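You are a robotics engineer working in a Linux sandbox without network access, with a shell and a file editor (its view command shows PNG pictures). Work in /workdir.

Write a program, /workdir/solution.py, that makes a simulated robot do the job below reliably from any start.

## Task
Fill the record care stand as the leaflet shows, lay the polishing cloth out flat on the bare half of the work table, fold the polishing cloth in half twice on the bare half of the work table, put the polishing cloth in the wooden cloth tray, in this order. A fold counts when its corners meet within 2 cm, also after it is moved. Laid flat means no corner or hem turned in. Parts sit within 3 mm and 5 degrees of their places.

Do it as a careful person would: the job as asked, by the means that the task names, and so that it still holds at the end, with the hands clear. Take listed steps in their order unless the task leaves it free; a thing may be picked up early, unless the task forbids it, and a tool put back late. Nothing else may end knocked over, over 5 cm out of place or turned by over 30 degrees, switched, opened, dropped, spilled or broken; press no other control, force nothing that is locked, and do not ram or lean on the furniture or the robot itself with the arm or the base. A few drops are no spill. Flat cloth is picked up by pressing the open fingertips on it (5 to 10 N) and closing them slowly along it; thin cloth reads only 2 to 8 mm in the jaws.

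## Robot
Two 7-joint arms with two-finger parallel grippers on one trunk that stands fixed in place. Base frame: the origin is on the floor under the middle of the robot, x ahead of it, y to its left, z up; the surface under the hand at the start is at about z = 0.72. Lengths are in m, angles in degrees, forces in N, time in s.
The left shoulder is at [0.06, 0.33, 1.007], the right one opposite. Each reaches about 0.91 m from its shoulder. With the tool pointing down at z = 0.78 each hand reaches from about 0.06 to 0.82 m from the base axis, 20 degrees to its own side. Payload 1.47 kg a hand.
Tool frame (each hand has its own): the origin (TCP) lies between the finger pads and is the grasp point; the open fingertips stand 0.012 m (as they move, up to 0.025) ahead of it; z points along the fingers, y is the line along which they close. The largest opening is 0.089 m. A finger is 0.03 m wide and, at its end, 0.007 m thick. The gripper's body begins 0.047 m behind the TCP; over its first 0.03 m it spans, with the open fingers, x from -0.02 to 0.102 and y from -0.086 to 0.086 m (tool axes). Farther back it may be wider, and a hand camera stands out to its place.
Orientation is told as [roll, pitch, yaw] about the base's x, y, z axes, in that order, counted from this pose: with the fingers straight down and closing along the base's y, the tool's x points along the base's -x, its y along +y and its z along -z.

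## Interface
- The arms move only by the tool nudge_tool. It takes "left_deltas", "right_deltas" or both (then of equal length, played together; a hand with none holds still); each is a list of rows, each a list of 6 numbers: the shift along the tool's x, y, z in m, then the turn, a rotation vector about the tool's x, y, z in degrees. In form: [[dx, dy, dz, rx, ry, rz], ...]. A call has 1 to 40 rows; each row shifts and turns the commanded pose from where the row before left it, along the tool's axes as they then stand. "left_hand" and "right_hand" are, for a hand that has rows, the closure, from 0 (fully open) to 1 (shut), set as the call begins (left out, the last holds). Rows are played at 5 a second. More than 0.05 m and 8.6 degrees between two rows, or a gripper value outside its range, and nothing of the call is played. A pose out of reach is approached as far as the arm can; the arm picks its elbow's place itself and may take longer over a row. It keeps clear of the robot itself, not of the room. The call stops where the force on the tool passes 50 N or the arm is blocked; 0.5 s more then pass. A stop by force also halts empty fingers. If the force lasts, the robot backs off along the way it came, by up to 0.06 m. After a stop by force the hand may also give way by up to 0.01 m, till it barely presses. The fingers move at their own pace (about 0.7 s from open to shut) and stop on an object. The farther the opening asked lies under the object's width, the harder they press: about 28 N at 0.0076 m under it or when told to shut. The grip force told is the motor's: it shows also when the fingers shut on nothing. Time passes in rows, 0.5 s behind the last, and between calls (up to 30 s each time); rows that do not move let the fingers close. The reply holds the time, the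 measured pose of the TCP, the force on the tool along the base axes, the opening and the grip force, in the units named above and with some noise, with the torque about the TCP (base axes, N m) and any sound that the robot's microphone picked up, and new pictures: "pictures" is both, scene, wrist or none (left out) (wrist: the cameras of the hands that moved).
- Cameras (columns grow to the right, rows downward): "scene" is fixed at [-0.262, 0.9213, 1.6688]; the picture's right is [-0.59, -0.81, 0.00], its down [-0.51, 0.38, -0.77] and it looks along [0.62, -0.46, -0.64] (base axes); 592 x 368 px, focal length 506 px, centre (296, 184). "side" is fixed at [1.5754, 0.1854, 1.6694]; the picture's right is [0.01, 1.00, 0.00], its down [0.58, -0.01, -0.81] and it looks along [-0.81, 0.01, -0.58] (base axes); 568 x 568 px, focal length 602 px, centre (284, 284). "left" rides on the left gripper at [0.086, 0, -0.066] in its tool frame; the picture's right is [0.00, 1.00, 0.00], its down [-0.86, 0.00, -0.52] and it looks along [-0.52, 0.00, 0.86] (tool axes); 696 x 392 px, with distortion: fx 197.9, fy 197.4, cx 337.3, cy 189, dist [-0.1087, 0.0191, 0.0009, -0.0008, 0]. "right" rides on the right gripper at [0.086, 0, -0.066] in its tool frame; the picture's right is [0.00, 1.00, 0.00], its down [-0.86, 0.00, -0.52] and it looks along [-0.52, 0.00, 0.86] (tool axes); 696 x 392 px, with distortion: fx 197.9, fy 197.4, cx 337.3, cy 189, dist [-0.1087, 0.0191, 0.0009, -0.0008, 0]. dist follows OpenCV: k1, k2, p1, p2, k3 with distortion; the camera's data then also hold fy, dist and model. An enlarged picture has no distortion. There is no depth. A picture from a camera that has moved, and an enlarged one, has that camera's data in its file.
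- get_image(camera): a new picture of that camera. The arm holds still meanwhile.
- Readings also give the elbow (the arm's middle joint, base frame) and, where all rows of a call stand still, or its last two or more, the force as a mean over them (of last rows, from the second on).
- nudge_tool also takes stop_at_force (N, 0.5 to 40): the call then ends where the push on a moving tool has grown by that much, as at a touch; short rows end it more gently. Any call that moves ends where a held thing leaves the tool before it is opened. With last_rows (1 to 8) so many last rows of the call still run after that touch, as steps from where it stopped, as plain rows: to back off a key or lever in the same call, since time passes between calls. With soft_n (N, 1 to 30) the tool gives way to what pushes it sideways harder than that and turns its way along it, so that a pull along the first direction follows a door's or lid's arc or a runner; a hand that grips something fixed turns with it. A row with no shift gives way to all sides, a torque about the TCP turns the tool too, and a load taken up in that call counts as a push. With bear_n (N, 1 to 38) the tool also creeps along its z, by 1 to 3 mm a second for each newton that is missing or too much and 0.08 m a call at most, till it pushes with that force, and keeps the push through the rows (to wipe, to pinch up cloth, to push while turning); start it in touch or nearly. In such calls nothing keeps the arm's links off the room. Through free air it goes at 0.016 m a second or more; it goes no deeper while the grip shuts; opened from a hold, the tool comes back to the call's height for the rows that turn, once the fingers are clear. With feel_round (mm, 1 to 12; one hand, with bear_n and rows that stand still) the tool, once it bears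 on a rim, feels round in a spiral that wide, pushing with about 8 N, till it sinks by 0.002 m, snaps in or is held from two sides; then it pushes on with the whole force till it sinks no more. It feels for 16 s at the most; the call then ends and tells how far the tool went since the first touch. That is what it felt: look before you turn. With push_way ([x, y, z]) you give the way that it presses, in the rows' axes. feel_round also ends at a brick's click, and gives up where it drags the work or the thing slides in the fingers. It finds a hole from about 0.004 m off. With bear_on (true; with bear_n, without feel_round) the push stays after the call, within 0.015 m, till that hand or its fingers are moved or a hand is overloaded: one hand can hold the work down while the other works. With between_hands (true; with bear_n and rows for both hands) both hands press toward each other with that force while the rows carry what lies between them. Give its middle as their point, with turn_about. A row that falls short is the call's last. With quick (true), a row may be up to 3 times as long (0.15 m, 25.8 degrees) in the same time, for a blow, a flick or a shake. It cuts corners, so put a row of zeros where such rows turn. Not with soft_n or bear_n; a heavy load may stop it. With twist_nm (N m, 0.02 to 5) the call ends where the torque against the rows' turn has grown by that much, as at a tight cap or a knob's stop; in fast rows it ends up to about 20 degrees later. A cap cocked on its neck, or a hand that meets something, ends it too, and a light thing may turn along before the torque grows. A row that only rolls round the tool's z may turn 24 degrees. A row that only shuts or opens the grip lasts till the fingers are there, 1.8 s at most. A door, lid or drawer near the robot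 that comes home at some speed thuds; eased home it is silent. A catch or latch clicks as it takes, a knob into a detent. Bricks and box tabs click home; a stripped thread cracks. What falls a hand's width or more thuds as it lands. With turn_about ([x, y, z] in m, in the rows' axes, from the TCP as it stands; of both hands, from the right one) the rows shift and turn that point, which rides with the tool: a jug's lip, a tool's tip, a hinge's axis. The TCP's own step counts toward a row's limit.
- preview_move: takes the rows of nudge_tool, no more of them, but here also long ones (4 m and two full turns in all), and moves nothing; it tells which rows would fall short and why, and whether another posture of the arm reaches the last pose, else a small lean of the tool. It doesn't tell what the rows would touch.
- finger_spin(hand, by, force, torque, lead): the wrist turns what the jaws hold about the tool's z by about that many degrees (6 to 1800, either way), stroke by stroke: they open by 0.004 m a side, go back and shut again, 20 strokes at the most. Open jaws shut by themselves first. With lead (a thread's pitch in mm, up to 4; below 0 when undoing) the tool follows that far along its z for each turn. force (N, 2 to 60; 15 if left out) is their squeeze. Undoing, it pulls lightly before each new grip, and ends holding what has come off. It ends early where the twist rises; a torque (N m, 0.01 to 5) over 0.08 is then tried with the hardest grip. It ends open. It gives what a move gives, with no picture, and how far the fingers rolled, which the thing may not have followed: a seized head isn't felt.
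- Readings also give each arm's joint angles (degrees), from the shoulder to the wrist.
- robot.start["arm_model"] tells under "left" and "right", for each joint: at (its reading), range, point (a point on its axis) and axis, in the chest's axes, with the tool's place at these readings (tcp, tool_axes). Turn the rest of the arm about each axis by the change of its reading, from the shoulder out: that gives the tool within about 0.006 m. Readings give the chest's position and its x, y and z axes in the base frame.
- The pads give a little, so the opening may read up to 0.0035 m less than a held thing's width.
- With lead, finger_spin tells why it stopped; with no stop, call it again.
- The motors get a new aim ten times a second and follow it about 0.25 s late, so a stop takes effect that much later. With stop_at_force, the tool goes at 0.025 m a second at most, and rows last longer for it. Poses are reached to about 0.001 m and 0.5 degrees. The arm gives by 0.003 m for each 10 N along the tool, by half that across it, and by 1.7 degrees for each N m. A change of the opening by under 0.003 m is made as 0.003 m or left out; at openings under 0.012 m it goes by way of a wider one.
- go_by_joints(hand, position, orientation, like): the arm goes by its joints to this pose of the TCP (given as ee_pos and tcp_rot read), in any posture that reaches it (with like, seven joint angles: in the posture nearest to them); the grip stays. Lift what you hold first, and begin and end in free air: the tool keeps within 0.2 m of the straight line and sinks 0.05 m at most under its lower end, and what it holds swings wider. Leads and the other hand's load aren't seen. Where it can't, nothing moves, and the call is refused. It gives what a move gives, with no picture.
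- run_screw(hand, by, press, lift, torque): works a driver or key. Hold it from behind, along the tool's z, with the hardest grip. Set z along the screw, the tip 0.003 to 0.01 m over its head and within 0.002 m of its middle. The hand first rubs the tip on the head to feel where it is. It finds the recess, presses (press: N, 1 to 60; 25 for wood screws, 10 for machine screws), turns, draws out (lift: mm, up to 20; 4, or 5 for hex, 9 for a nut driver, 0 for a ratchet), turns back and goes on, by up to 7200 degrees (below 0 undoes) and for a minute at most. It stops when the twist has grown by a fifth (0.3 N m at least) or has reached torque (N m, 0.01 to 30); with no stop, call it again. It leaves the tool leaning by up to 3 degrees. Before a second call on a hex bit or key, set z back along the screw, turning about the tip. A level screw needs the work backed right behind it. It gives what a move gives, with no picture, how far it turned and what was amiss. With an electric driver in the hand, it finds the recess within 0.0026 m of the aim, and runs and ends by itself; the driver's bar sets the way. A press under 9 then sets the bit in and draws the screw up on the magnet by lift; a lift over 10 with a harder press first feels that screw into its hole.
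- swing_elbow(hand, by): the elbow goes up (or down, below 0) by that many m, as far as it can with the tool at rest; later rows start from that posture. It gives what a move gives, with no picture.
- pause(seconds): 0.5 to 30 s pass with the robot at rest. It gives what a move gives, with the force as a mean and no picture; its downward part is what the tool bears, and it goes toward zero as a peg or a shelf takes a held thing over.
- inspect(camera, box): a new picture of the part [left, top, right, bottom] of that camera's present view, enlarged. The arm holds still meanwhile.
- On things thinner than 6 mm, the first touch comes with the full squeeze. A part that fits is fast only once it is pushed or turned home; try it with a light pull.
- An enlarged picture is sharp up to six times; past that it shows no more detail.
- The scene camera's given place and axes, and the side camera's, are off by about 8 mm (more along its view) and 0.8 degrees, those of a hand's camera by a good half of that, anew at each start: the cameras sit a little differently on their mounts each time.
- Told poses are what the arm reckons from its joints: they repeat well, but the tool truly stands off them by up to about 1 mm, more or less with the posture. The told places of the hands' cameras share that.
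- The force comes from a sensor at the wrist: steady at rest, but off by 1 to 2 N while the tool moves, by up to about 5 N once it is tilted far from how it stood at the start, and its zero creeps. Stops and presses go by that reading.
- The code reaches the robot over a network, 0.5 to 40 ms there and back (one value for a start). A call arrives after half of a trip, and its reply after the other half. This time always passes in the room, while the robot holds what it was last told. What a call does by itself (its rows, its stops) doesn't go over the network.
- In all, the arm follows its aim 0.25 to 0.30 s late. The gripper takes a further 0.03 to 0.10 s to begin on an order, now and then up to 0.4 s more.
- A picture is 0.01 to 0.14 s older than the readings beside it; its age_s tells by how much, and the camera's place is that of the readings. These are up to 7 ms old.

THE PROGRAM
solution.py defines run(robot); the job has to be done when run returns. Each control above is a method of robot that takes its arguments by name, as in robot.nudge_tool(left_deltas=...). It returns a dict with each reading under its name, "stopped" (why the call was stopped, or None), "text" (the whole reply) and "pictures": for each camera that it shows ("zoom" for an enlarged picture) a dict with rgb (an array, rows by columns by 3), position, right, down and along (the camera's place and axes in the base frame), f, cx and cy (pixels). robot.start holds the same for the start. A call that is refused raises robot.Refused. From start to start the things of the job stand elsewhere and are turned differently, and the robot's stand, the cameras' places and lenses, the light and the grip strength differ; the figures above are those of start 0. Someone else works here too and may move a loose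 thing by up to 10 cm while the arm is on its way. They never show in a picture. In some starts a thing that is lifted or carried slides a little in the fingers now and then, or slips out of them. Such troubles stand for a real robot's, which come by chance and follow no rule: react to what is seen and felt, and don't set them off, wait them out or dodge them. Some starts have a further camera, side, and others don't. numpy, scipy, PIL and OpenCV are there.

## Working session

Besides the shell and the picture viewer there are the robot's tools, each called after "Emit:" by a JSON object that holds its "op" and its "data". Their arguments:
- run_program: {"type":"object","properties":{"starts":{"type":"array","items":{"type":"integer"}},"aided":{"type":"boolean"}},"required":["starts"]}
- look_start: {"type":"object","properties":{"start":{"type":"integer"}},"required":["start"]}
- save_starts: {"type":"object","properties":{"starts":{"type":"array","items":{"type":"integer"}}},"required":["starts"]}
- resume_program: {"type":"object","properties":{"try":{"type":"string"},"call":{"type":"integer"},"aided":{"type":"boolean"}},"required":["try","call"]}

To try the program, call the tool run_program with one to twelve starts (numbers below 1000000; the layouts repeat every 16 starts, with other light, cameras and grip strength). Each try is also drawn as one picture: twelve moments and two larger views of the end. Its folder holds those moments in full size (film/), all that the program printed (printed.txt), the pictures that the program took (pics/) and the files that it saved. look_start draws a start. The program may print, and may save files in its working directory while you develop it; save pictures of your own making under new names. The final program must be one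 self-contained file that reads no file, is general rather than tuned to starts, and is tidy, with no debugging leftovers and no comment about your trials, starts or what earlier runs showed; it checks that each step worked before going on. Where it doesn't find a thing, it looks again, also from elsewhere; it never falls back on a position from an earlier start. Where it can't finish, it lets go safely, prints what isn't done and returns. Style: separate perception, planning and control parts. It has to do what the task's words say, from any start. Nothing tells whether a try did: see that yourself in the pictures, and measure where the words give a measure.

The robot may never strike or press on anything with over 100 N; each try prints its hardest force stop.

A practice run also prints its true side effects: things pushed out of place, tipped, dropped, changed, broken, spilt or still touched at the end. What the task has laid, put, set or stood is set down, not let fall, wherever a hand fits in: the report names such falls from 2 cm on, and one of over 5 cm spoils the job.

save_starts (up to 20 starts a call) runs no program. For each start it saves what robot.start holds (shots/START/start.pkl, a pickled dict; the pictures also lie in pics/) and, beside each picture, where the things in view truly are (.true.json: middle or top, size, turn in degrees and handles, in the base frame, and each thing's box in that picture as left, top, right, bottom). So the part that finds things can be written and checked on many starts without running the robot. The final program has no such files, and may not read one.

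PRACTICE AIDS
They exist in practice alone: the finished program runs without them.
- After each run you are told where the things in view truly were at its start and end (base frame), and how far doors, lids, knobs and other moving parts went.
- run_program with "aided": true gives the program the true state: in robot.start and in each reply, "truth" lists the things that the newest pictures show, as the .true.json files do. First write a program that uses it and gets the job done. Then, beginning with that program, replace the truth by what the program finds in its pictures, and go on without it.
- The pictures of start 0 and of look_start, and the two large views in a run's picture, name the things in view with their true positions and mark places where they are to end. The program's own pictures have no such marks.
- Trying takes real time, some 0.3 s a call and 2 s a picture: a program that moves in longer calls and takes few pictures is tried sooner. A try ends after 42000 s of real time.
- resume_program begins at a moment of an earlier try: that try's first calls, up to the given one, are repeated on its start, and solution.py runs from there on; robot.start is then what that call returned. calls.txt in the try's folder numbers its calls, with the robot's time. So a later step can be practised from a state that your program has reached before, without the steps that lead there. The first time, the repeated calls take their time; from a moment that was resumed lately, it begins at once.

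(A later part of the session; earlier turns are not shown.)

```bash
cd /workdir && cat src/e_plan.py src/g_control.py src/z_run.py
```

```text
# ======================================================================================
# Planning: what the arms reach, how to take a part and which way to go
# ======================================================================================

ARM_LENGTH = 0.638


def stretch(side, pose):
    """How far the arm has to stretch from its shoulder for a pose of the tool."""
    along = pose.axes[:, 2]
    wrist = pose.at - 0.247 * along - SHOULDERS[side]
    return float(np.hypot(wrist @ along, np.linalg.norm(np.cross(wrist, along)) - 0.076))


def tool_yaw(axes):
    return heading(axes[:, 1]) - 90.0


def wrist_turn(side, pose):
    """The tool's yaw, counted outward from the line of the arm. The last joint's stop lies at zero."""
    return (SIDES[side] * (tool_yaw(pose.axes) - heading(pose.at - SHOULDERS[side])) + 20.0) % 360.0 - 20.0


def reachable(side, pose):
    return stretch(side, pose) < ARM_LENGTH and 12 <= wrist_turn(side, pose) <= 215


def within_reach(side, pose):
    """The pose, with the fingers leaning away from the shoulder as much as the arm needs to get there."""
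    hinge = np.cross(unit(at_height(pose.at - SHOULDERS[side], 0)), UP)
    for lean in range(0, 61):
        leaned = Pose(pose.at, turned(hinge * np.radians(lean)) @ pose.axes)
        if stretch(side, leaned) < ARM_LENGTH - 0.004:
            break
    return leaned


def look_pose(side, eye, target, turn):
    """A pose of the tool that has its camera at eye, its wrist turned by about turn, and target in the part
    of the picture that the gripper leaves free."""
    yaw = heading(eye - SHOULDERS[side]) + SIDES[side] * turn
    ahead = np.degrees(np.arctan2((target - eye) @ about_up(yaw)[:, 0], eye[2] - target[2]))
    axes = tool_axes(0, np.clip(14.0 - ahead, -30, 15), yaw)
    return within_reach(side, Pose(eye - axes @ HAND_CAMERA.at, axes))


def clearances(points, obstacles):
    """The least distance of the points from each obstacle."""
    return np.array([obstacle.distance(points).min() for obstacle in obstacles])


def between(side, start, goal, spacing=0.03):
    """Poses from start (left out) to goal, along which the wrist doesn't pass its stop."""
    swing = SIDES[side] * (wrist_turn(side, goal) - wrist_turn(side, start))
    swing += wrapped(heading(goal.at - SHOULDERS[side]) - heading(start.at - SHOULDERS[side]))
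    unswung = Pose(goal.at, about_up(-swing) @ goal.axes)
    count = 1 + int(max(np.linalg.norm(goal.at - start.at) / spacing, abs(swing) / 15))
    poses = [(share, start.toward(unswung, share)) for share in np.linspace(0, 1, count + 1)[1:]]
    return [Pose(pose.at, about_up(share * swing) @ pose.axes) for share, pose in poses]


def route(side, start, goal, skin, obstacles, margin):
    """Waypoints up, across and down, as low as keeps the skin (points in the tool's frame) off the obstacles."""
    for floor in np.arange(min(start.at[2], goal.at[2]), 1.1, 0.008):
        ends = [Pose(at_height(pose.at, max(pose.at[2], floor)), pose.axes) for pose in (start, goal)]
        across = [ends[0], *between(side, *ends)]
        if all(clearances(pose.world(skin), obstacles).min() > margin for pose in across):
            break
    return [*across, goal]


@dataclass
class Grasp:
    """pose is the tool's pose relative to the part; width is the part's width between the fingers."""
    pose: Pose
    width: float

    @property
    def opening(self):
        return self.width + 0.014

    @property
    def release(self):
        return self.width + 0.006


def grasp_choices(part):
    """All the ways to take an upright part from above, each with a cost for being less sure."""
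    for rank, (width, height) in enumerate(part.holds):
        for pitch in (0, -4, -8, -12, -16, -20, -25, 8, 16):
            lean = np.radians(abs(pitch))
            for yaw in range(0, 360, 6) if part.is_round else (90, 270):
                axes = tool_axes(0, pitch, yaw)
                for shift in part.shifts or (0.0,):
                    pad = np.array([0, shift, height + 0.016 * np.sin(lean) + 0.005 * np.cos(lean)])
                    at = pad - axes[:, 2] * (fingertip_reach(width) - 0.005)
                    yield Grasp(Pose(at, axes), width), 4 * rank + 0.4 * abs(pitch) + 150 * abs(shift)


def plan_grasp(side, part, origin, destination, obstacles):
    """The grasp that leaves the hand the most room both where the part is and where it goes, or None."""
    skins, best, least = {}, None, np.inf
    wanted = np.array([0.003 if obstacle.shape is STAND else 0.011 for obstacle in obstacles])
    choices = [(grasp, cost + 0.02 * abs(wrist_turn(side, destination.carrying(grasp.pose)) - 45))
               for grasp, cost in grasp_choices(part)]
    for grasp, cost in sorted(choices, key=lambda choice: choice[1]):
        if cost >= least:
            break
        ends = [origin.carrying(grasp.pose), destination.carrying(grasp.pose)]
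        if not all(reachable(side, end.shifted(UP * rise)) for end in ends for rise in (0, 0.05)):
            continue
        if grasp.width not in skins:
            skins[grasp.width] = [hand_shape(gap).skin(0.009) for gap in (grasp.opening, grasp.release)]
        rooms = np.array([clearances(np.vstack([end.world(skin), end.world(skin) + UP * 0.025]), obstacles)
                          for end, skin in zip(ends, skins[grasp.width])])
        cost += (0.3 * (1000 * np.maximum(wanted - rooms, 0)) ** 2).sum()
        if rooms.min() > -0.001 and cost < least:
            best, least = grasp, cost
    return best
# ======================================================================================
# Control: moving the hands and taking pictures
# ======================================================================================

class Setback(Exception):
    """A step didn't work, but may work when it is tried again."""


class Unfinished(Exception):
    """The job can't be carried on."""


class Rig:
    """The robot, with its latest readings. Poses are in the base frame."""

    def __init__(self, robot):
        self.robot = robot
        self.readings = dict(robot.start)
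        self.lenses = robot.start["pictures"]
        self.cameras = {name: Camera() for name in self.lenses}

    def call(self, control, **arguments):
        reply = getattr(self.robot, control)(**arguments)
        self.readings.update(reply)
        return reply

    def pose(self, side):
        return Pose(self.readings[f"{side}_ee_pos"], tool_axes(*self.readings[f"{side}_tcp_rot"]))

    def gap(self, side):
        return self.readings[f"{side}_finger_gap"]

    def force(self, side):
        return np.array(self.readings[f"{side}_wrist_force"])

    def move(self, paths, speed=0.2, gaps=None, rest=2, **options):
        """Moves each hand of paths through its waypoints (as many for each), starting and ending gently.
        gaps are openings to take as the move begins. Returns why the move was stopped, or None."""
        tracks = {side: [self.pose(side), *path] for side, path in paths.items()}
        legs = np.max([[max(np.linalg.norm(b.at - a.at) * 5 / speed, np.linalg.norm(a.turn_to(b)) / 7.5) + 1e-6
                        for a, b in zip(track, track[1:])] for track in tracks.values()], axis=0)
        marks = np.r_[0, np.cumsum(legs)]
        count = int(np.ceil(marks[-1])) + (2 if marks[-1] > 1 else 0)
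        paces = np.minimum(np.minimum(np.arange(count) + 1, count - np.arange(count)) / 3, 1)
        places = np.interp(np.cumsum(paces) / paces.sum() * marks[-1], marks, np.arange(len(marks)))
        rows = {}
        for side, track in tracks.items():
            legs_reached = np.minimum(places.astype(int), len(track) - 2)
            poses = [track[0], *(track[leg].toward(track[leg + 1], place - leg) for leg, place in zip(legs_reached, places))]
            rows[side] = [[*map(float, a.local(b.at)), *map(float, a.turn_to(b))] for a, b in zip(poses, poses[1:])]
        stopped = self.play({side: rows[side] + [[0.0] * 6] * rest for side in rows}, gaps, **options)
        if not stopped and any(np.linalg.norm(self.pose(side).at - path[-1].at) > 0.02 for side, path in paths.items()):
            return "the arm fell short of its goal"
        return stopped

    def play(self, rows, gaps=None, **options):
        closures = {f"{side}_hand": float(np.clip(1 - gap / WIDEST_GAP, 0, 1)) for side, gap in (gaps or {}).items()}
        for first in range(0, len(next(iter(rows.values()))), 40):
            deltas = {f"{side}_deltas": side_rows[first:first + 40] for side, side_rows in rows.items()}
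            stopped = self.call("nudge_tool", **deltas, **closures, **options)["stopped"]
            if stopped:
                return stopped
            closures = {}
        return None

    def hold(self, sides, rows=2, gap=None, **options):
        """Keeps the hands still for some rows, while their fingers go to the opening gap if one is given."""
        return self.play({side: [[0.0] * 6] * rows for side in sides}, None if gap is None else dict.fromkeys(sides, gap), **options)

    def settle(self, side, goal):
        """Takes out what is left sideways between the hand and a goal that it has nearly reached."""
        for _ in range(3):
            if apart(self.pose(side).at, goal.at) < 0.0006:
                break
            self.move({side: [goal]}, speed=0.05, rest=1)

    def take_posture(self, side, position, yaw):
        """Goes by the joints to a pose in free air, with the elbow up and the last joint on its outer side."""
        joints = [0, 0, 0, 90, 0, 90, -135]
        self.call("go_by_joints", hand=side, position=position, orientation=[0, 0, yaw], like=joints)

    def look(self, name, points=None):
        """A view from a camera, enlarged to the given points, or of all that it sees."""
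        lens = self.lenses[name]
        size = np.array(lens["rgb"].shape[1::-1])
        low, high = np.zeros(2), size
        if points is not None:
            camera = (self.pose(name).carrying(HAND_CAMERA) if name in SIDES
                      else Pose(lens["position"], np.c_[lens["right"], lens["down"], lens["along"]]))
            seen = camera.local(points)
            pixels = seen[:, :2] / np.maximum(seen[:, 2:], 0.02)
            squared = np.minimum((pixels ** 2).sum(axis=1, keepdims=True), 4.0)
            k1, k2 = lens.get("dist", (0, 0))[:2]
            pixels = np.clip(pixels * (1 + k1 * squared + k2 * squared ** 2) * lens["f"] + [lens["cx"], lens["cy"]], 0, size)
            half = size / 2 * np.clip((np.ptp(pixels, axis=0) / size).max(), 0.17, 1.0)
            middle = np.clip((pixels.min(axis=0) + pixels.max(axis=0)) / 2, half, size - half)
            low, high = middle - half, middle + half
        picture = self.call("inspect", camera=name, box=[int(round(edge)) for edge in (*low, *high)])["pictures"]["zoom"]
        hands = [Body(hand_shape(self.gap(side), side != name), self.pose(side).at, self.pose(side).axes) for side in SIDES]
        return View(picture, self.cameras[name], hands)
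def run(robot):
    rig = Rig(robot)
    rig.move({"right": [Pose(PARKED["right"][0], tool_axes(0, 0, PARKED["right"][1]))]})
    rig.take_posture("left", *PARKED["left"])
    StandWork(rig).fill()
```

```bash
cd /workdir && cat src/h_stand.py; cat dbg.py; cat xp.py; cat build.py
```

```text
# ======================================================================================
# The job, step 1: filling the stand
# ======================================================================================

PARKED = {"left": ([0.40, 0.33, 1.05], 45), "right": ([0.40, -0.25, 1.05], -30)}
FIRST_LOOKS = (([0.34, 0.36, 1.13], 30), ([0.36, 0.55, 1.13], 15), ([0.36, 0.15, 1.13], 60), ([0.48, 0.40, 1.16], 90))
BOARD_LOOKS = (([-0.17, -0.13, 0.35], 30), ([-0.19, 0.14, 0.35], 20), ([0.0, 0.08, 0.34], 150), ([-0.03, -0.16, 0.33], 95))
IN_HAND_SPREAD = np.array([0.003, 0.003, 0.003, 0.05, 0.05, 0.02])


@dataclass
class Load:
    """A part in the hand: its grasp, where it came from, its pose in the tool's frame, and that pose
    as a picture alone told it when it was taken."""
    part: Part
    grasp: Grasp
    origin: Pose
    in_hand: Pose
    as_seen: Pose

    def tool_for(self, place):
        """The pose of the tool that has the part at a place."""
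        return place.carrying(self.in_hand.inverse())


class StandWork:
    """Finds the board, the stand and the parts, and puts the parts in their places with the left hand."""

    side = "left"

    def __init__(self, rig):
        self.rig = rig
        self.board = self.stand = self.load = None
        self.parts = {}

    # ---- what is where ----

    def other_parts(self, but=None):
        return [body for part, body in self.parts.items() if part is not but]

    def things(self, but=None):
        return [self.stand, *self.other_parts(but)]

    def obstacles(self, but=None):
        return [Body(LEAFLET, self.stand.at, self.stand.axes), *self.things(but)]

    def seat(self, part, stand=None):
        stand = stand or self.stand
        return Body(part.shape, stand.world([*part.seat, STAND_FLOOR]), stand.axes)

    def is_seated(self, part):
        body, seat = self.parts.get(part), self.seat(part)
        return (body is not None and np.linalg.norm(body.at - seat.at) < 0.003 and body.tilt < 4
                and (part.is_round or abs(wrapped(body.yaw - seat.yaw, 180)) < 4))

    def floor_under(self, point):
        """The height of what is under a point: the stand's plate, the board or the table."""
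        for body, level in ((self.stand, BOARD_Z + STAND_FLOOR), (self.board, BOARD_Z)):
            if body.distance(at_height(point, body.at[2] + 0.003)[None])[0] < 0:
                return level
        return TABLE_Z

    # ---- looking ----

    def look_at_board(self, offset, turn, half=0.16):
        """A view of the board from a camera place given in the board's frame."""
        middle = at_height(self.board.at, BOARD_Z)
        self.travel(look_pose(self.side, self.board.world(offset), middle, turn), WIDEST_GAP)
        return self.rig.look(self.side, around(middle, half))

    def find_stand(self):
        """Finds the board, the stand and the parts, and with them how the hand's camera sits."""
        self.stand, self.parts = None, {}
        for eye, turn in FIRST_LOOKS:
            self.travel(look_pose(self.side, np.array(eye), np.array([0.6, eye[1], BOARD_Z]), turn), WIDEST_GAP)
            self.board = find_board(self.rig.look(self.side))
            if self.board is None:
                continue
            view = self.rig.look(self.side, around(at_height(self.board.at, BOARD_Z), 0.16))
            balance_colours(view, self.board)
            if sight_stand(view, self.board) is None:
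                continue
            views = [self.look_at_board(*look) for look in BOARD_LOOKS]
            sightings = [(view, seen) for view in views for seen in [sight_stand(view, self.board)] if seen]
            if len(sightings) < 3:
                continue
            first = sightings[0][1][1]
            board, stand = calibrate(sightings, [self.board, Body(STAND, at_height(first.at, BOARD_Z), about_up(first.yaw))])
            if joint_evidence(views, stand) > 0.4:
                self.board, self.stand = board, stand
                for part in PARTS:
                    self.search(part, views)
                return
            self.rig.cameras[self.side].mount = np.zeros(6)
        raise Unfinished("the record care stand wasn't found")

    def search(self, part, views):
        """Searches the views for a part, in its place and all round the board. Returns whether it was found."""
        self.parts.pop(part, None)
        others = self.things()
        body = locate(views, [self.seat(part)], 0.002, others, 0.5)
        turns = [0] if part.is_round else range(-90, 90, 6)
        for level in (BOARD_Z, BOARD_Z + STAND_FLOOR, TABLE_Z):
            guesses = [Body(part.shape, at_height(self.board.at, level), about_up(self.stand.yaw + turn)) for turn in turns]
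            body = body or locate(views, guesses, 0.26, others, 0.5, possible=lambda found: self.floor_under(found.at) == level)
        if body is not None:
            self.parts[part] = body
        return body is not None

    def find_part(self, part):
        """Looks for a part from one side after another."""
        views = []
        for look in (*BOARD_LOOKS[::-1], ([-0.22, 0.0, 0.42], 25)):
            views.append(self.look_at_board(*look, half=0.22))
            if len(views) >= 2 and self.search(part, views[-2:]):
                if joint_evidence(views, self.stand, self.other_parts()) < 0.3:
                    self.find_stand()
                return
        raise Setback(f"the {part.name} isn't to be seen")

    def close_view(self, body):
        return self.rig.look(self.side, np.vstack([body.skin(0.02), body.skin(0.02) * 1.25 - body.middle * 0.25, around(body.at, 0.04)]))

    def recheck(self, part, body, reach):
        """Notes the part where a close look shows it near body, or else forgets it. Returns what was seen."""
        seen = locate([self.close_view(body)], [body], reach, self.things(part), 0.38)
        self.parts.pop(part, None)
        if seen is not None:
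            self.parts[part] = seen
        return seen

    def seen_in_hand(self, view, body, others):
        """The held body's pose in the tool's frame as the view alone tells it, and the evidence for that."""
        body = fit(body, view, others, IN_HAND_SPREAD, (0.005, 0.004, 0.003, 0.002, 0.0015, 0.001, 0.001))
        return self.rig.pose(self.side).relative(body), evidence(view, body, others)

    # ---- moving ----

    def travel(self, goal, gap=None):
        """Goes to goal over all that stands about; a load is carried low and slowly."""
        skin = hand_shape(max(self.rig.gap(self.side), gap or 0)).skin(0.015)
        obstacles = [TABLE]
        if self.stand is not None:
            obstacles += [self.board, *self.things(self.load and self.load.part)]
        if self.load:
            skin = np.vstack([skin, self.load.in_hand.world(self.load.part.shape.skin(0.008))])
        path = route(self.side, self.rig.pose(self.side), goal, skin, obstacles, 0.010 if self.load else 0.025)
        stopped = self.rig.move({self.side: path}, 0.12 if self.load else 0.2, None if gap is None else {self.side: gap})
        if stopped:
            raise Setback(stopped)

    def rise(self, height):
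        self.rig.move({self.side: [self.rig.pose(self.side).shifted(UP * height)]}, 0.08)

    def is_holding(self):
        return self.load is not None and self.rig.gap(self.side) > 0.006 + max(self.load.grasp.width - 0.012, 0)

    # ---- handling a part ----

    def pick(self, part):
        """Takes a part, having made sure from close by that it is still there."""
        for _ in range(3):
            body = self.parts[part]
            grasp = plan_grasp(self.side, part, body, self.seat(part), self.obstacles(part))
            if grasp is None:
                raise Setback(f"there is no room to take the {part.name}")
            rise = part.shape.height - grasp.pose.at[2] + 0.045
            self.travel(body.carrying(grasp.pose).shifted(UP * rise), grasp.opening)
            seen = self.recheck(part, body, 0.016)
            if seen is None:
                raise Setback(f"the {part.name} isn't where it was")
            if apart(seen.at, body.at) < 0.005:
                break
        else:
            raise Setback(f"the {part.name} doesn't stay where it is seen")
        origin = Pose(seen.at, body.axes if part.is_round else seen.axes)
        goal = origin.carrying(grasp.pose)
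        if self.rig.move({self.side: [goal.shifted(UP * (rise - 0.012)), goal]}, 0.05, stop_at_force=4):
            raise Setback(f"the fingers met something on the way to the {part.name}")
        self.rig.hold([self.side], 4, grasp.width - 0.012)
        if not -0.005 < self.rig.gap(self.side) - grasp.width < 0.003:
            raise Setback(f"the {part.name} isn't between the fingers")
        view, others = self.close_view(seen), self.things(part)
        held = seen.put(origin)
        held = fit(held, view, others, LEVEL_SPREAD * [1, 1, 1, 1, 1, not part.is_round])
        in_hand = self.rig.pose(self.side).relative(held)
        self.load = Load(part, grasp, origin, in_hand, self.seen_in_hand(view, held, others)[0])
        del self.parts[part]

    def note_slide(self, view):
        """Brings the load's pose in the hand up to date if the view shows that it has slid."""
        load, tool = self.load, self.rig.pose(self.side)
        expected = tool.carrying(load.as_seen)
        guesses = [Body(load.part.shape, expected.at, expected.axes)]
        seen, merit = self.seen_in_hand(view, guesses[0], self.things())
        self.log_slide(view, seen, merit)
        if merit < 0.35:
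            raise Setback(f"the {load.part.name} doesn't sit in the fingers as it did")
        if np.linalg.norm(seen.at - load.as_seen.at) > 0.002 or np.linalg.norm(load.as_seen.turn_to(seen)[:2]) > 2.5:
            load.in_hand = seen.carrying(load.as_seen.relative(load.in_hand))
            load.as_seen = seen

    def aim(self):
        """Looks at the held part and at its place. Returns the tool's pose that has the part seated."""
        part = self.load.part
        held = self.seat(part).put(self.rig.pose(self.side).carrying(self.load.in_hand))
        view = self.rig.look(self.side, np.vstack([held.skin(0.02), around(self.seat(part).at, 0.06)]))
        if not self.is_holding():
            raise Setback(f"the {part.name} has slipped out")
        self.note_slide(view)
        others = [held, *self.other_parts()]
        stand = fit(self.stand, view, others, searches=(0.002, 0.0015, 0.001))
        self.log_aim(part, view, stand, others)
        if evidence(view, stand, others) < 0.22:
            raise Setback("the stand isn't where it was")
        return self.load.tool_for(self.seat(part, stand))

    def insert(self, goal):
        """Lowers the load into its place, feeling for it if it lands on the rim. Returns whether it is home."""
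        def is_home():
            return self.rig.pose(self.side).at[2] < goal.at[2] + 0.0025

        above = goal.shifted(UP * (self.load.part.depth + 0.004))
        self.rig.move({self.side: [above]}, 0.04, rest=1)
        self.rig.settle(self.side, above)
        self.rig.move({self.side: [goal.shifted(UP * -0.003)]}, 0.012, rest=0, stop_at_force=3)
        if not is_home() and self.is_holding():
            down = [float(way) for way in -UP @ self.rig.pose(self.side).axes]
            self.rig.hold([self.side], 4, bear_n=6, feel_round=3, push_way=down)
        return is_home()

    def let_go(self):
        load, self.load = self.load, None
        self.rig.hold([self.side], 3, max(load.grasp.release, self.rig.gap(self.side) + 0.006))
        self.rise(load.part.shape.height - load.grasp.pose.at[2] + 0.045)

    def put_in(self, part):
        self.pick(part)
        for _ in range(3):
            self.travel(self.load.tool_for(self.seat(part)).shifted(UP * (part.depth + 0.014)))
            if self.insert(self.aim()):
                self.let_go()
                self.recheck(part, self.seat(part), 0.002)
                return
        raise Setback(f"the {part.name} doesn't go into its place")

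    def back_off(self):
        """After a setback: sets down what is held where it came from, and lifts the hand clear."""
        if self.is_holding():
            goal = self.load.tool_for(self.load.origin)
            try:
                self.travel(goal.shifted(UP * 0.02))
            except Setback:
                pass
        if self.is_holding():
            self.rig.move({self.side: [self.rig.pose(self.side).shifted(UP * -0.06)]}, 0.025, rest=0, stop_at_force=3)
            self.let_go()
        elif self.rig.pose(self.side).at[2] < 0.9:
            self.rig.hold([self.side], 2, min(self.rig.gap(self.side) + 0.006, WIDEST_GAP))
            self.rise(0.06)
        self.load = None

    def fill(self):
        """Puts the parts in, in the leaflet's order, and checks at the end that they all sit."""
        self.find_stand()
        for _ in range(3):
            for part in PARTS:
                self.see_to(part)
            views = [self.look_at_board(*look) for look in BOARD_LOOKS[::3]]
            for part in PARTS:
                self.search(part, views)
            if all(self.is_seated(part) for part in PARTS):
                return
        raise Unfinished("not all parts stay in their places in the stand")

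    def see_to(self, part):
        trouble = f"the {part.name} doesn't sit in its place"
        for _ in range(7):
            try:
                if part not in self.parts:
                    self.find_part(part)
                if self.is_seated(part):
                    return
                self.put_in(part)
            except Setback as setback:
                trouble = str(setback)
                self.back_off()
                self.parts.pop(part, None)
        raise Unfinished(trouble)


# ---- development logging (not part of the final file) ----
import time as _time, pickle as _pickle, traceback as _tb
np.set_printoptions(precision=1, suppress=True, linewidth=200)
_T0 = _time.time(); _LOG = []; _N = [0]; _RIG = [None]; _TRUTH = {}; _LAST = ['']
def log(*a):
    with open('log.txt', 'a') as f: print('%5.1f' % (_RIG[0].readings['time'] if _RIG[0] else 0), *a, file=f)
def _draw(view, bs, name):
    im = view.rgb[..., ::-1].astype(np.uint8).copy()
    for b in bs:
        m = EdgeMatches(view, b, [o for o in bs if o is not b], 0.001)
        for u, w in zip(view.project(b.world(m.points)), m.weights): cv2.circle(im, tuple(int(x) for x in np.round(u)), 1, (0, 255, 0) if w > .3 else (255, 0, 255), -1)
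    cv2.imwrite('d%03d_%s.png' % (_N[0], name), im)
_call = Rig.call
def _logged(self, control, **a):
    _RIG[0] = self; r = _call(self, control, **a); _N[0] += 1
    t = r.get('truth')
    if t: _TRUTH.update({x['name']: x for x in (t['things'] if isinstance(t, dict) else t)})
    if control == 'inspect':
        _pickle.dump((r['pictures']['zoom'], a['camera'], self.cameras[a['camera']].mount, self.cameras[a['camera']].gains, {s: (self.pose(s).at, self.pose(s).axes, self.gap(s)) for s in SIDES}, dict(_TRUTH)), open('v%03d.pkl' % _N[0], 'wb'))
        log('#%d look' % _N[0], a['camera'])
    else:
        sides = [s for s in SIDES if s + '_deltas' in a or a.get('hand') == s]
        log('#%d' % _N[0], control[:5], len(a.get('left_deltas') or a.get('right_deltas') or []), {k: (round(v, 2) if isinstance(v, float) else v) for k, v in a.items() if 'deltas' not in k and k != 'push_way'} or '',
            *['%s %s %s gap %.1f g%.0f F%s' % (s[0], self.pose(s).at * 1000, np.array(self.readings[s + '_tcp_rot']), self.gap(s) * 1000, self.readings[s + '_grip_force'], self.force(s)) for s in sides], ('STOP ' + r['stopped'][:60]) if r.get('stopped') else '')
        _LAST[0] = r.get('text', '')
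        if 'feel_round' in a or 'sound' in r and r['sound']: log('   ', r['text'][:300].replace('\n', ' '), r.get('sound'))
    return r
Rig.call = _logged
_move = Rig.move
def _moved(self, *a, **k):
    r = _move(self, *a, **k)
    if r and 'fell short' in r: log('   SHORT', _LAST[0][:260].replace('\n', ' '), self.readings['left_joint angles'], self.readings['right_joint angles'])
    return r
Rig.move = _moved
def _wrap(cls, name, after=None):
    f = getattr(cls, name)
    def g(self, *a, **k):
        name in ('recheck', 'search') or log('>', name, *[x.name for x in a if isinstance(x, Part)])
        try: r = f(self, *a, **k)
        except Setback as e: log('< SETBACK', name, e); raise
        if after: after(self, r, *a)
        return r
    setattr(cls, name, g)
def _err(name, body):
    t = _TRUTH.get(name)
    return (body.middle - t['centre']) * 1000 if t else None
def _after_stand(self, r):
    log('mount', self.rig.cameras['left'].mount * 1000, 'stand', _err('record care stand', self.stand), round(self.stand.yaw, 2), [(_err(p.name, b)) for p, b in self.parts.items()])
_wrap(StandWork, 'find_stand', _after_stand)
for _n in ('find_part', 'pick', 'insert', 'put_in', 'back_off'): _wrap(StandWork, _n)
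_wrap(StandWork, 'recheck', lambda self, r, part, body, *a: log('  recheck', None if r is None else ((r.at - body.at) * 1000, _err(part.name, r))))
_wrap(StandWork, 'search', lambda self, r, part, views: log('  search', r and (_err(part.name, self.parts[part]), round(joint_evidence(views, self.parts[part], self.things(part)), 2))))
def _log_slide(self, view, seen, merit):
    log('  slide', (seen.at - self.load.as_seen.at) * 1000, self.load.as_seen.turn_to(seen), 'ev %.2f' % merit)
def _log_aim(self, part, view, stand, others):
    _draw(view, [Body(part.shape, others[0].at, others[0].axes), stand], 'aim')
    log('  aim: seat shift', (self.seat(part, stand).at - self.seat(part).at) * 1000, 'ev %.2f' % evidence(view, stand, others))
StandWork.log_aim = _log_aim; StandWork.log_slide = _log_slide
_run = run
def run(robot):
    try: _run(robot)
    except Exception: log(_tb.format_exc()); print(_tb.format_exc()[-200:])
    log('done real %.0f' % (_time.time() - _T0))
# ---- experiment helpers (dev only) ----
import os as _os, pickle as _pk, re as _re
START = int(_re.search(r'start(\d+)', _os.getcwd()).group(1))
_init = Rig.__init__
def _init2(self, robot):
    f = '/workdir/cache/lens%d.pkl' % START
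    if 'scene' in robot.start.get('pictures', {}) and 'left' in robot.start['pictures']:
        _pk.dump(robot.start['pictures'], open(f, 'wb'))
    else:
        robot.start['pictures'] = _pk.load(open(f, 'rb')) if _os.path.exists(f) else _pk.load(open('/workdir/shots/%d/start.pkl' % START, 'rb'))['pictures']
    _init(self, robot)
    _RIG[0] = self
    t = robot.start.get('truth')
    if t: _TRUTH.update({x['name']: x for x in (t['things'] if isinstance(t, dict) else t)})
Rig.__init__ = _init2
def true_corners():
    c = _TRUTH['polishing cloth']; k = np.array(c['own_corners'])
    log('  TRUE corners', (k * 1000).round().astype(int).tolist(), 'open', c['lies_open'], 'top', c['top_z'], 'sides', np.linalg.norm(k - np.roll(k, 1, 0), axis=1) * 1000)
    return k
def snap(rig, cam, pts, name):
    v = rig.look(cam, pts); im = v.rgb[..., ::-1].astype(np.uint8).copy()
    if 'polishing cloth' in _TRUTH:
        for i, u in enumerate(v.project(true_corners())):
            u = tuple(int(x) for x in np.clip(u, -999, 9999)); cv2.circle(im, u, 3, (0, 0, 255), 1); cv2.putText(im, str(i), (u[0] + 4, u[1] - 4), 0, .4, (255, 0, 0), 1)
    cv2.imwrite('s%03d_%s.png' % (_N[0], name), im); return v
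def P(x, y, z, roll=0, pitch=0, yaw=0): return Pose([x, y, z], tool_axes(roll, pitch, yaw))
def overhead(rig, c, name, side='left', h=0.36, half=0.19):
    c = at_height(c, TABLE_Z); goal = look_pose(side, c + [-0.12, 0, h], c, 40); now = rig.pose(side)
    up = Pose(at_height(now.at, max(now.at[2], 0.9)), now.axes)
    rig.move({side: [up, *between(side, up, goal)]}); return snap(rig, side, around(c, half), name)
def xpose(s, x, y, z, pitch=0, yaw=90):
    return within_reach(s, Pose([x, y, max(z, 0.745)], turned([0, np.radians(pitch), 0]) @ tool_axes(0, 0, yaw * SIDES[s])))
def pinch(rig, goals, gap=0.055, bear=7):
    S = list(goals)
    up = {s: Pose(at_height(rig.pose(s).at, max(rig.pose(s).at[2], 0.82)), rig.pose(s).axes) for s in S}
    rig.move({s: [up[s], Pose(at_height(g.at, 0.82), g.axes), Pose(at_height(g.at, 0.76), g.axes)] for s, g in goals.items()}, gaps=dict.fromkeys(S, gap), rest=0)
    rig.move({s: [Pose(at_height(g.at, 0.7425), g.axes)] for s, g in goals.items()}, 0.05, rest=1)
    rig.hold(S, 2, bear_n=bear); rig.hold(S, 2, 0.0, bear_n=bear)
    if max(rig.gap(s) for s in S) > 0.003: rig.hold(S, 2, 0.0, bear_n=3)
def park_right(rig): 
    now = rig.pose('right'); rig.move({'right': [Pose(at_height(now.at, max(now.at[2], 0.85)), now.axes), P(0.42, -0.25, 0.95, yaw=-70)]})
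def touch(rig, goals, gap=0.02, bear=5):
    S = list(goals)
    up = {s: Pose(at_height(rig.pose(s).at, max(rig.pose(s).at[2], 0.80)), rig.pose(s).axes) for s in S}
    rig.move({s: [up[s], Pose(at_height(g.at, 0.80), g.axes), Pose(at_height(g.at, 0.765), g.axes)] for s, g in goals.items()}, gaps=dict.fromkeys(S, gap), rest=0)
    rig.move({s: [Pose(at_height(g.at, 0.7212 + fingertip_reach(gap)), g.axes)] for s, g in goals.items()}, 0.05, rest=1)
    rig.hold(S, 2, bear_n=bear)
def shift(rig, sides, d, speed=0.06, **k):
    return rig.move({s: [rig.pose(s).shifted(np.array(d))] for s in sides}, speed, **k)
def sidepose(s, q, theta=42, psi=0):
    axes = turned([np.radians(-SIDES[s] * theta), 0, 0]) @ tool_axes(0, 0, -SIDES[s] * psi)
    return Pose(np.array(q) - 0.024 * axes[:, 2], axes)
def side_posture(rig, s, pose):
    rpy = Rotation.from_matrix(pose.axes @ FINGERS_DOWN).as_euler('xyz', degrees=True)
    rig.call('go_by_joints', hand=s, position=[float(x) for x in pose.at], orientation=[float(x) for x in rpy], like=[0, 5, 0, 135, 50, 60, 130])
    log(rig.readings[s + '_joint angles'])
def flat_axes(s, el, az, roll):
    k = SIDES[s]; return about_up(k * (90 - az)) @ turned([np.radians(-k * (90 - el)), 0, 0]) @ tool_axes(0, 0, 180 + k * roll)
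def flatpose(s, q, el, az, roll, gap=0.0):
    """q: middle of the lower pad's tip line"""
    axes = flat_axes(s, el, az, roll); n = SIDES[s] * axes[:, 1]
    return Pose(np.array(q) + n * gap / 2 - fingertip_reach(gap) * axes[:, 2], axes)
def posture(rig, s, pose, like):
    rpy = Rotation.from_matrix(pose.axes @ FINGERS_DOWN).as_euler('xyz', degrees=True)
    rig.call('go_by_joints', hand=s, position=[float(x) for x in pose.at], orientation=[float(x) for x in rpy], like=like)
    log(rig.readings[s + '_joint angles'])
RUN = int(_re.search(r'runs/(\d+)', _os.getcwd()).group(1))
import glob,sys
# build.py final | build.py [extra files...]
parts=[open(f).read().strip('\n') for f in sorted(glob.glob('/workdir/src/*.py'))]
text='\n\n\n'.join(parts)+'\n'
if sys.argv[1:]!=['final']:
    for f in sys.argv[1:]: text+='\n\n'+open(f).read()
    text+=open('/workdir/dbg.py').read()
open('/workdir/solution.py','w').write(text); compile(text,'solution.py','exec'); print(len(text.splitlines()),'lines')
```

```bash
cd /workdir && cat lib.py show.py lg.sh; cat e1.py; ls runs | tail -50; ls runs/025_start9 runs/026_start9; cat shots/9/pics/*scene.true.json 2>/dev/null | head -80; ls shots/9 shots/9/*
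```

```text
import glob,pickle,json,time,sys,os
for _f in sorted(glob.glob('/workdir/src/*.py')): exec(compile(open(_f).read(),_f,'exec'))
np.set_printoptions(precision=2,suppress=True,linewidth=170)
def draw(view,bs,k=1.0):
    im=cv2.resize(view.rgb[...,::-1].astype(np.uint8),None,fx=k,fy=k,interpolation=cv2.INTER_CUBIC)
    for b in bs:
        m=EdgeMatches(view,b,[o for o in bs if o is not b],0.001)
        for u,w in zip(view.project(b.world(m.points)),m.weights): cv2.circle(im,tuple(int(x) for x in np.round((u+.5)*k-.5)),1 if k>1 else 0,(0,255,0) if w>.3 else (255,0,255),-1)
    return im
def undist(p):
    if 'dist' not in p: return p
    K=np.array([[p['f'],0,p['cx']-.5],[0,p['fy'],p['cy']-.5],[0,0,1]]); K2=K.copy(); K2[0,0]=K2[1,1]=p['f']*.88
    q=dict(p); q['rgb']=cv2.undistort(p['rgb'],K,np.array(p['dist']),None,K2); q['f']=K2[0,0]; return q
def loadview(f):
    z,name,mount,gains,hands,T=pickle.load(open(f,'rb')); c=Camera(); c.mount=mount; c.gains=gains
    scr=[Body(hand_shape(g,s!=name),a,R) for s,(a,R,g) in hands.items()]
    v=View(z,c,scr); v.hands=hands; return v,T
def truebody(shape,t): return Body(shape,[*t['centre'][:2],t['foot_top_z'][0]],about_up(t['yaw']+90))
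def sheet(ims,cols,out='v/a.png'):
    h=max(i.shape[0] for i in ims);w=max(i.shape[1] for i in ims); M=np.zeros((h*((len(ims)+cols-1)//cols),w*cols,3),np.uint8)
    for k,i in enumerate(ims): M[k//cols*h:k//cols*h+i.shape[0],k%cols*w:k%cols*w+i.shape[1]]=i
    cv2.imwrite(out,M)
def planview(f,c,half=0.19,step=0.0006,z=0.722,k=1.0,mount=None,corners=True):
    v,T=loadview(f)
    if mount is not None: v.camera.mount=np.array(mount)
    im,pl=plan_image(v,v.rgb,c,half,step,z); im=im[::-1,::-1,::-1].copy()
    if k!=1: m=cv2.GaussianBlur(im,(0,0),40); im=m+(cv2.GaussianBlur(im,(0,0),1.5)-m)*k
    im=np.clip(im,0,255).astype(np.uint8)
    if corners and 'polishing cloth' in T:
        for i,p in enumerate(T['polishing cloth']['own_corners']):
            u=(int((c[1]+half-p[1])/step),int((c[0]+half-p[0])/step)); cv2.circle(im,u,3,(0,0,255),1); cv2.putText(im,str(i),(u[0]+4,u[1]-4),0,.4,(255,0,0),1)
    return im
import sys,glob,cv2,numpy as np,os
# show.py runprefix height [name filters] -> v/a.png of s*.png
a=sys.argv[1:]; H=int(a[1]) if len(a)>1 else 330
runs=sorted(glob.glob('runs/'+a[0]+'*')) if a and a[0]!='-' else sorted(glob.glob('runs/*'))[-1:]
rows=[];W=1800
for run in runs:
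    rows.append([]);w=0
    for f in sorted(glob.glob(run+'/s[0-9]*.png')):
        if len(a)>2 and not any(k in os.path.basename(f) for k in a[2:]): continue
        i=cv2.imread(f); i=cv2.resize(i,(int(i.shape[1]*H/i.shape[0]),H),interpolation=cv2.INTER_AREA)
        cv2.putText(i,run.split('start')[1]+':'+os.path.basename(f)[1:-4],(3,12),0,0.42,(255,255,255),1)
        if w+i.shape[1]>W: rows.append([]);w=0
        rows[-1].append(i);w+=i.shape[1]
rows=[np.hstack(r) for r in rows if r];W=max(r.shape[1] for r in rows)
cv2.imwrite('v/a.png',np.vstack([np.pad(r,((0,0),(0,W-r.shape[1]),(0,0))) for r in rows]))
#!/bin/bash
# lg.sh run -> compact log
grep -v " look " $(ls -d runs/$1*| head -1)/log.txt | awk '{k=$0; sub(/^ *[0-9.]+/,"",k); if (k!=p) print; p=k}' | sed -e "s/'left_hand': [0-9.]*, //; s/, 'like': [^}]*//; s/'position.*}//" -e 's/  */ /g' | cut -c1-${2:-190}
def run(robot):
    rig = Rig(robot); k = true_corners(); c = np.array([0.68, 0.18, 0.72])
    park_right(rig)
    snap(rig, 'side', around(c, 0.03, 0.01), 'before')
    for secs, bear in ((1, 10), (25, 10), (5, 35)):
        touch(rig, {'left': xpose('left', 0.665, 0.145, 0, yaw=45)}, 0.0, 3)
        shift(rig, ['left'], [0.018, 0.04, 0], 0.04, bear_n=3)
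        rig.hold(['left'], 3, bear_n=bear, bear_on=True); rig.call('pause', seconds=secs); true_corners()
        shift(rig, ['left'], [0, 0, 0.1], 0.15); true_corners()
        snap(rig, 'side', around(c, 0.04, 0.01), 'after')
        if secs == 1: rig.call('pause', seconds=10); true_corners()
002_start12
003_start9
004_start9
005_start9
006_start9
007_start9
008_start9
009_start9
010_start9
011_start0
011_start10
011_start3
011_start5
012_start0
012_start10
012_start3
012_start5
013_start1
013_start11
013_start13
013_start2
013_start4
013_start6
013_start7
013_start8
014_start9
015_start9
016_start9
017_start9
018_start9
019_start9
020_start9
021_start9
022_start9
023_start9
024_start9
025_start9
026_start9
027_start9
runs/025_start9:
calls.txt
film
film.png
log.txt
pics
printed.txt
s005_pinched.png
s011_folded.png
solution.py
v005.pkl
v011.pkl

runs/026_start9:
calls.txt
film
film.png
log.txt
pics
printed.txt
s006_pinched.png
s007_pinched.png
s009_hang.png
s011_laid.png
s014_end.png
solution.py
v006.pkl
v007.pkl
v009.pkl
v011.pkl
v014.pkl
{"time_s": 0.0, "things": [{"name": "record wash bottle", "centre": [0.53, 0.465, 0.8], "size": [0.036, 0.036, 0.105], "yaw": -90.0, "tilt": 0, "foot_top_z": [0.748, 0.853], "box": [284, 107, 289, 129]}, {"name": "stylus fluid vial", "centre": [0.45, 0.285, 0.78], "size": [0.023, 0.023, 0.064], "yaw": -90.0, "tilt": 0, "foot_top_z": [0.748, 0.812], "box": [270, 141, 277, 159]}, {"name": "record weight", "centre": [0.525, 0.38, 0.766], "size": [0.056, 0.056, 0.036], "yaw": -90.0, "tilt": 0, "foot_top_z": [0.748, 0.784], "box": [281, 128, 296, 143]}, {"name": "single adaptor", "centre": [0.448, 0.346, 0.754], "size": [0.038, 0.038, 0.013], "yaw": -90.0, "tilt": 0, "foot_top_z": [0.748, 0.761], "box": [264, 141, 271, 150]}, {"name": "velvet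 record brush", "centre": [0.447, 0.446, 0.763], "size": [0.09, 0.028, 0.03], "yaw": -86.0, "tilt": 0, "foot_top_z": [0.748, 0.778], "box": [257, 119, 270, 139]}, {"name": "bubble level", "centre": [0.52, 0.295, 0.757], "size": [0.03, 0.03, 0.018], "yaw": -90.0, "tilt": 0, "foot_top_z": [0.748, 0.766], "box": [288, 146, 297, 155]}, {"name": "polishing cloth", "centre": [0.554, 0.084, 0.742], "corners": [[0.636, 0.018, 0.725], [0.634, 0.126, 0.728], [0.478, 0.145, 0.735], [0.455, 0.067, 0.732]], "top_z": 0.793, "own_corners": [[0.574, 0.063, 0.721], [0.636, 0.018, 0.725], [0.55, 0.124, 0.721], [0.448, 0.106, 0.721]], "lies_open": 0.21, "box": [287, 173, 352, 210]}, {"name": "bare half of the work table", "top": [0.65, 0.31, 0.72], "size": [1.66, 0.54], "yaw": -90.0}, {"name": "tray", "top": [0.507, -0.275, 0.725], "size": [0.215, 0.215], "yaw": -88.0}, {"name": "cream care board", "centre": [0.565, 0.38, 0.734], "size": [0.24, 0.3, 0.028], "yaw": -90.0, "tilt": 0, "foot_top_z": [0.72, 0.748], "box": [253, 120, 348, 168]}, {"name": "record care stand", "centre": [0.65, 0.38, 0.76], "size": [0.216, 0.11, 0.024], "yaw": -90.0, "tilt": 0, "foot_top_z": [0.748, 0.772], "box": [299, 112, 345, 153]}]}shots/9/start.pkl

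shots/9:
pics
start.pkl

shots/9/pics:
000_left.json
000_left.png
000_left.true.json
000_right.json
000_right.png
000_right.true.json
000_scene.json
000_scene.png
000_scene.true.json
000_side.json
000_side.png
000_side.true.json
```

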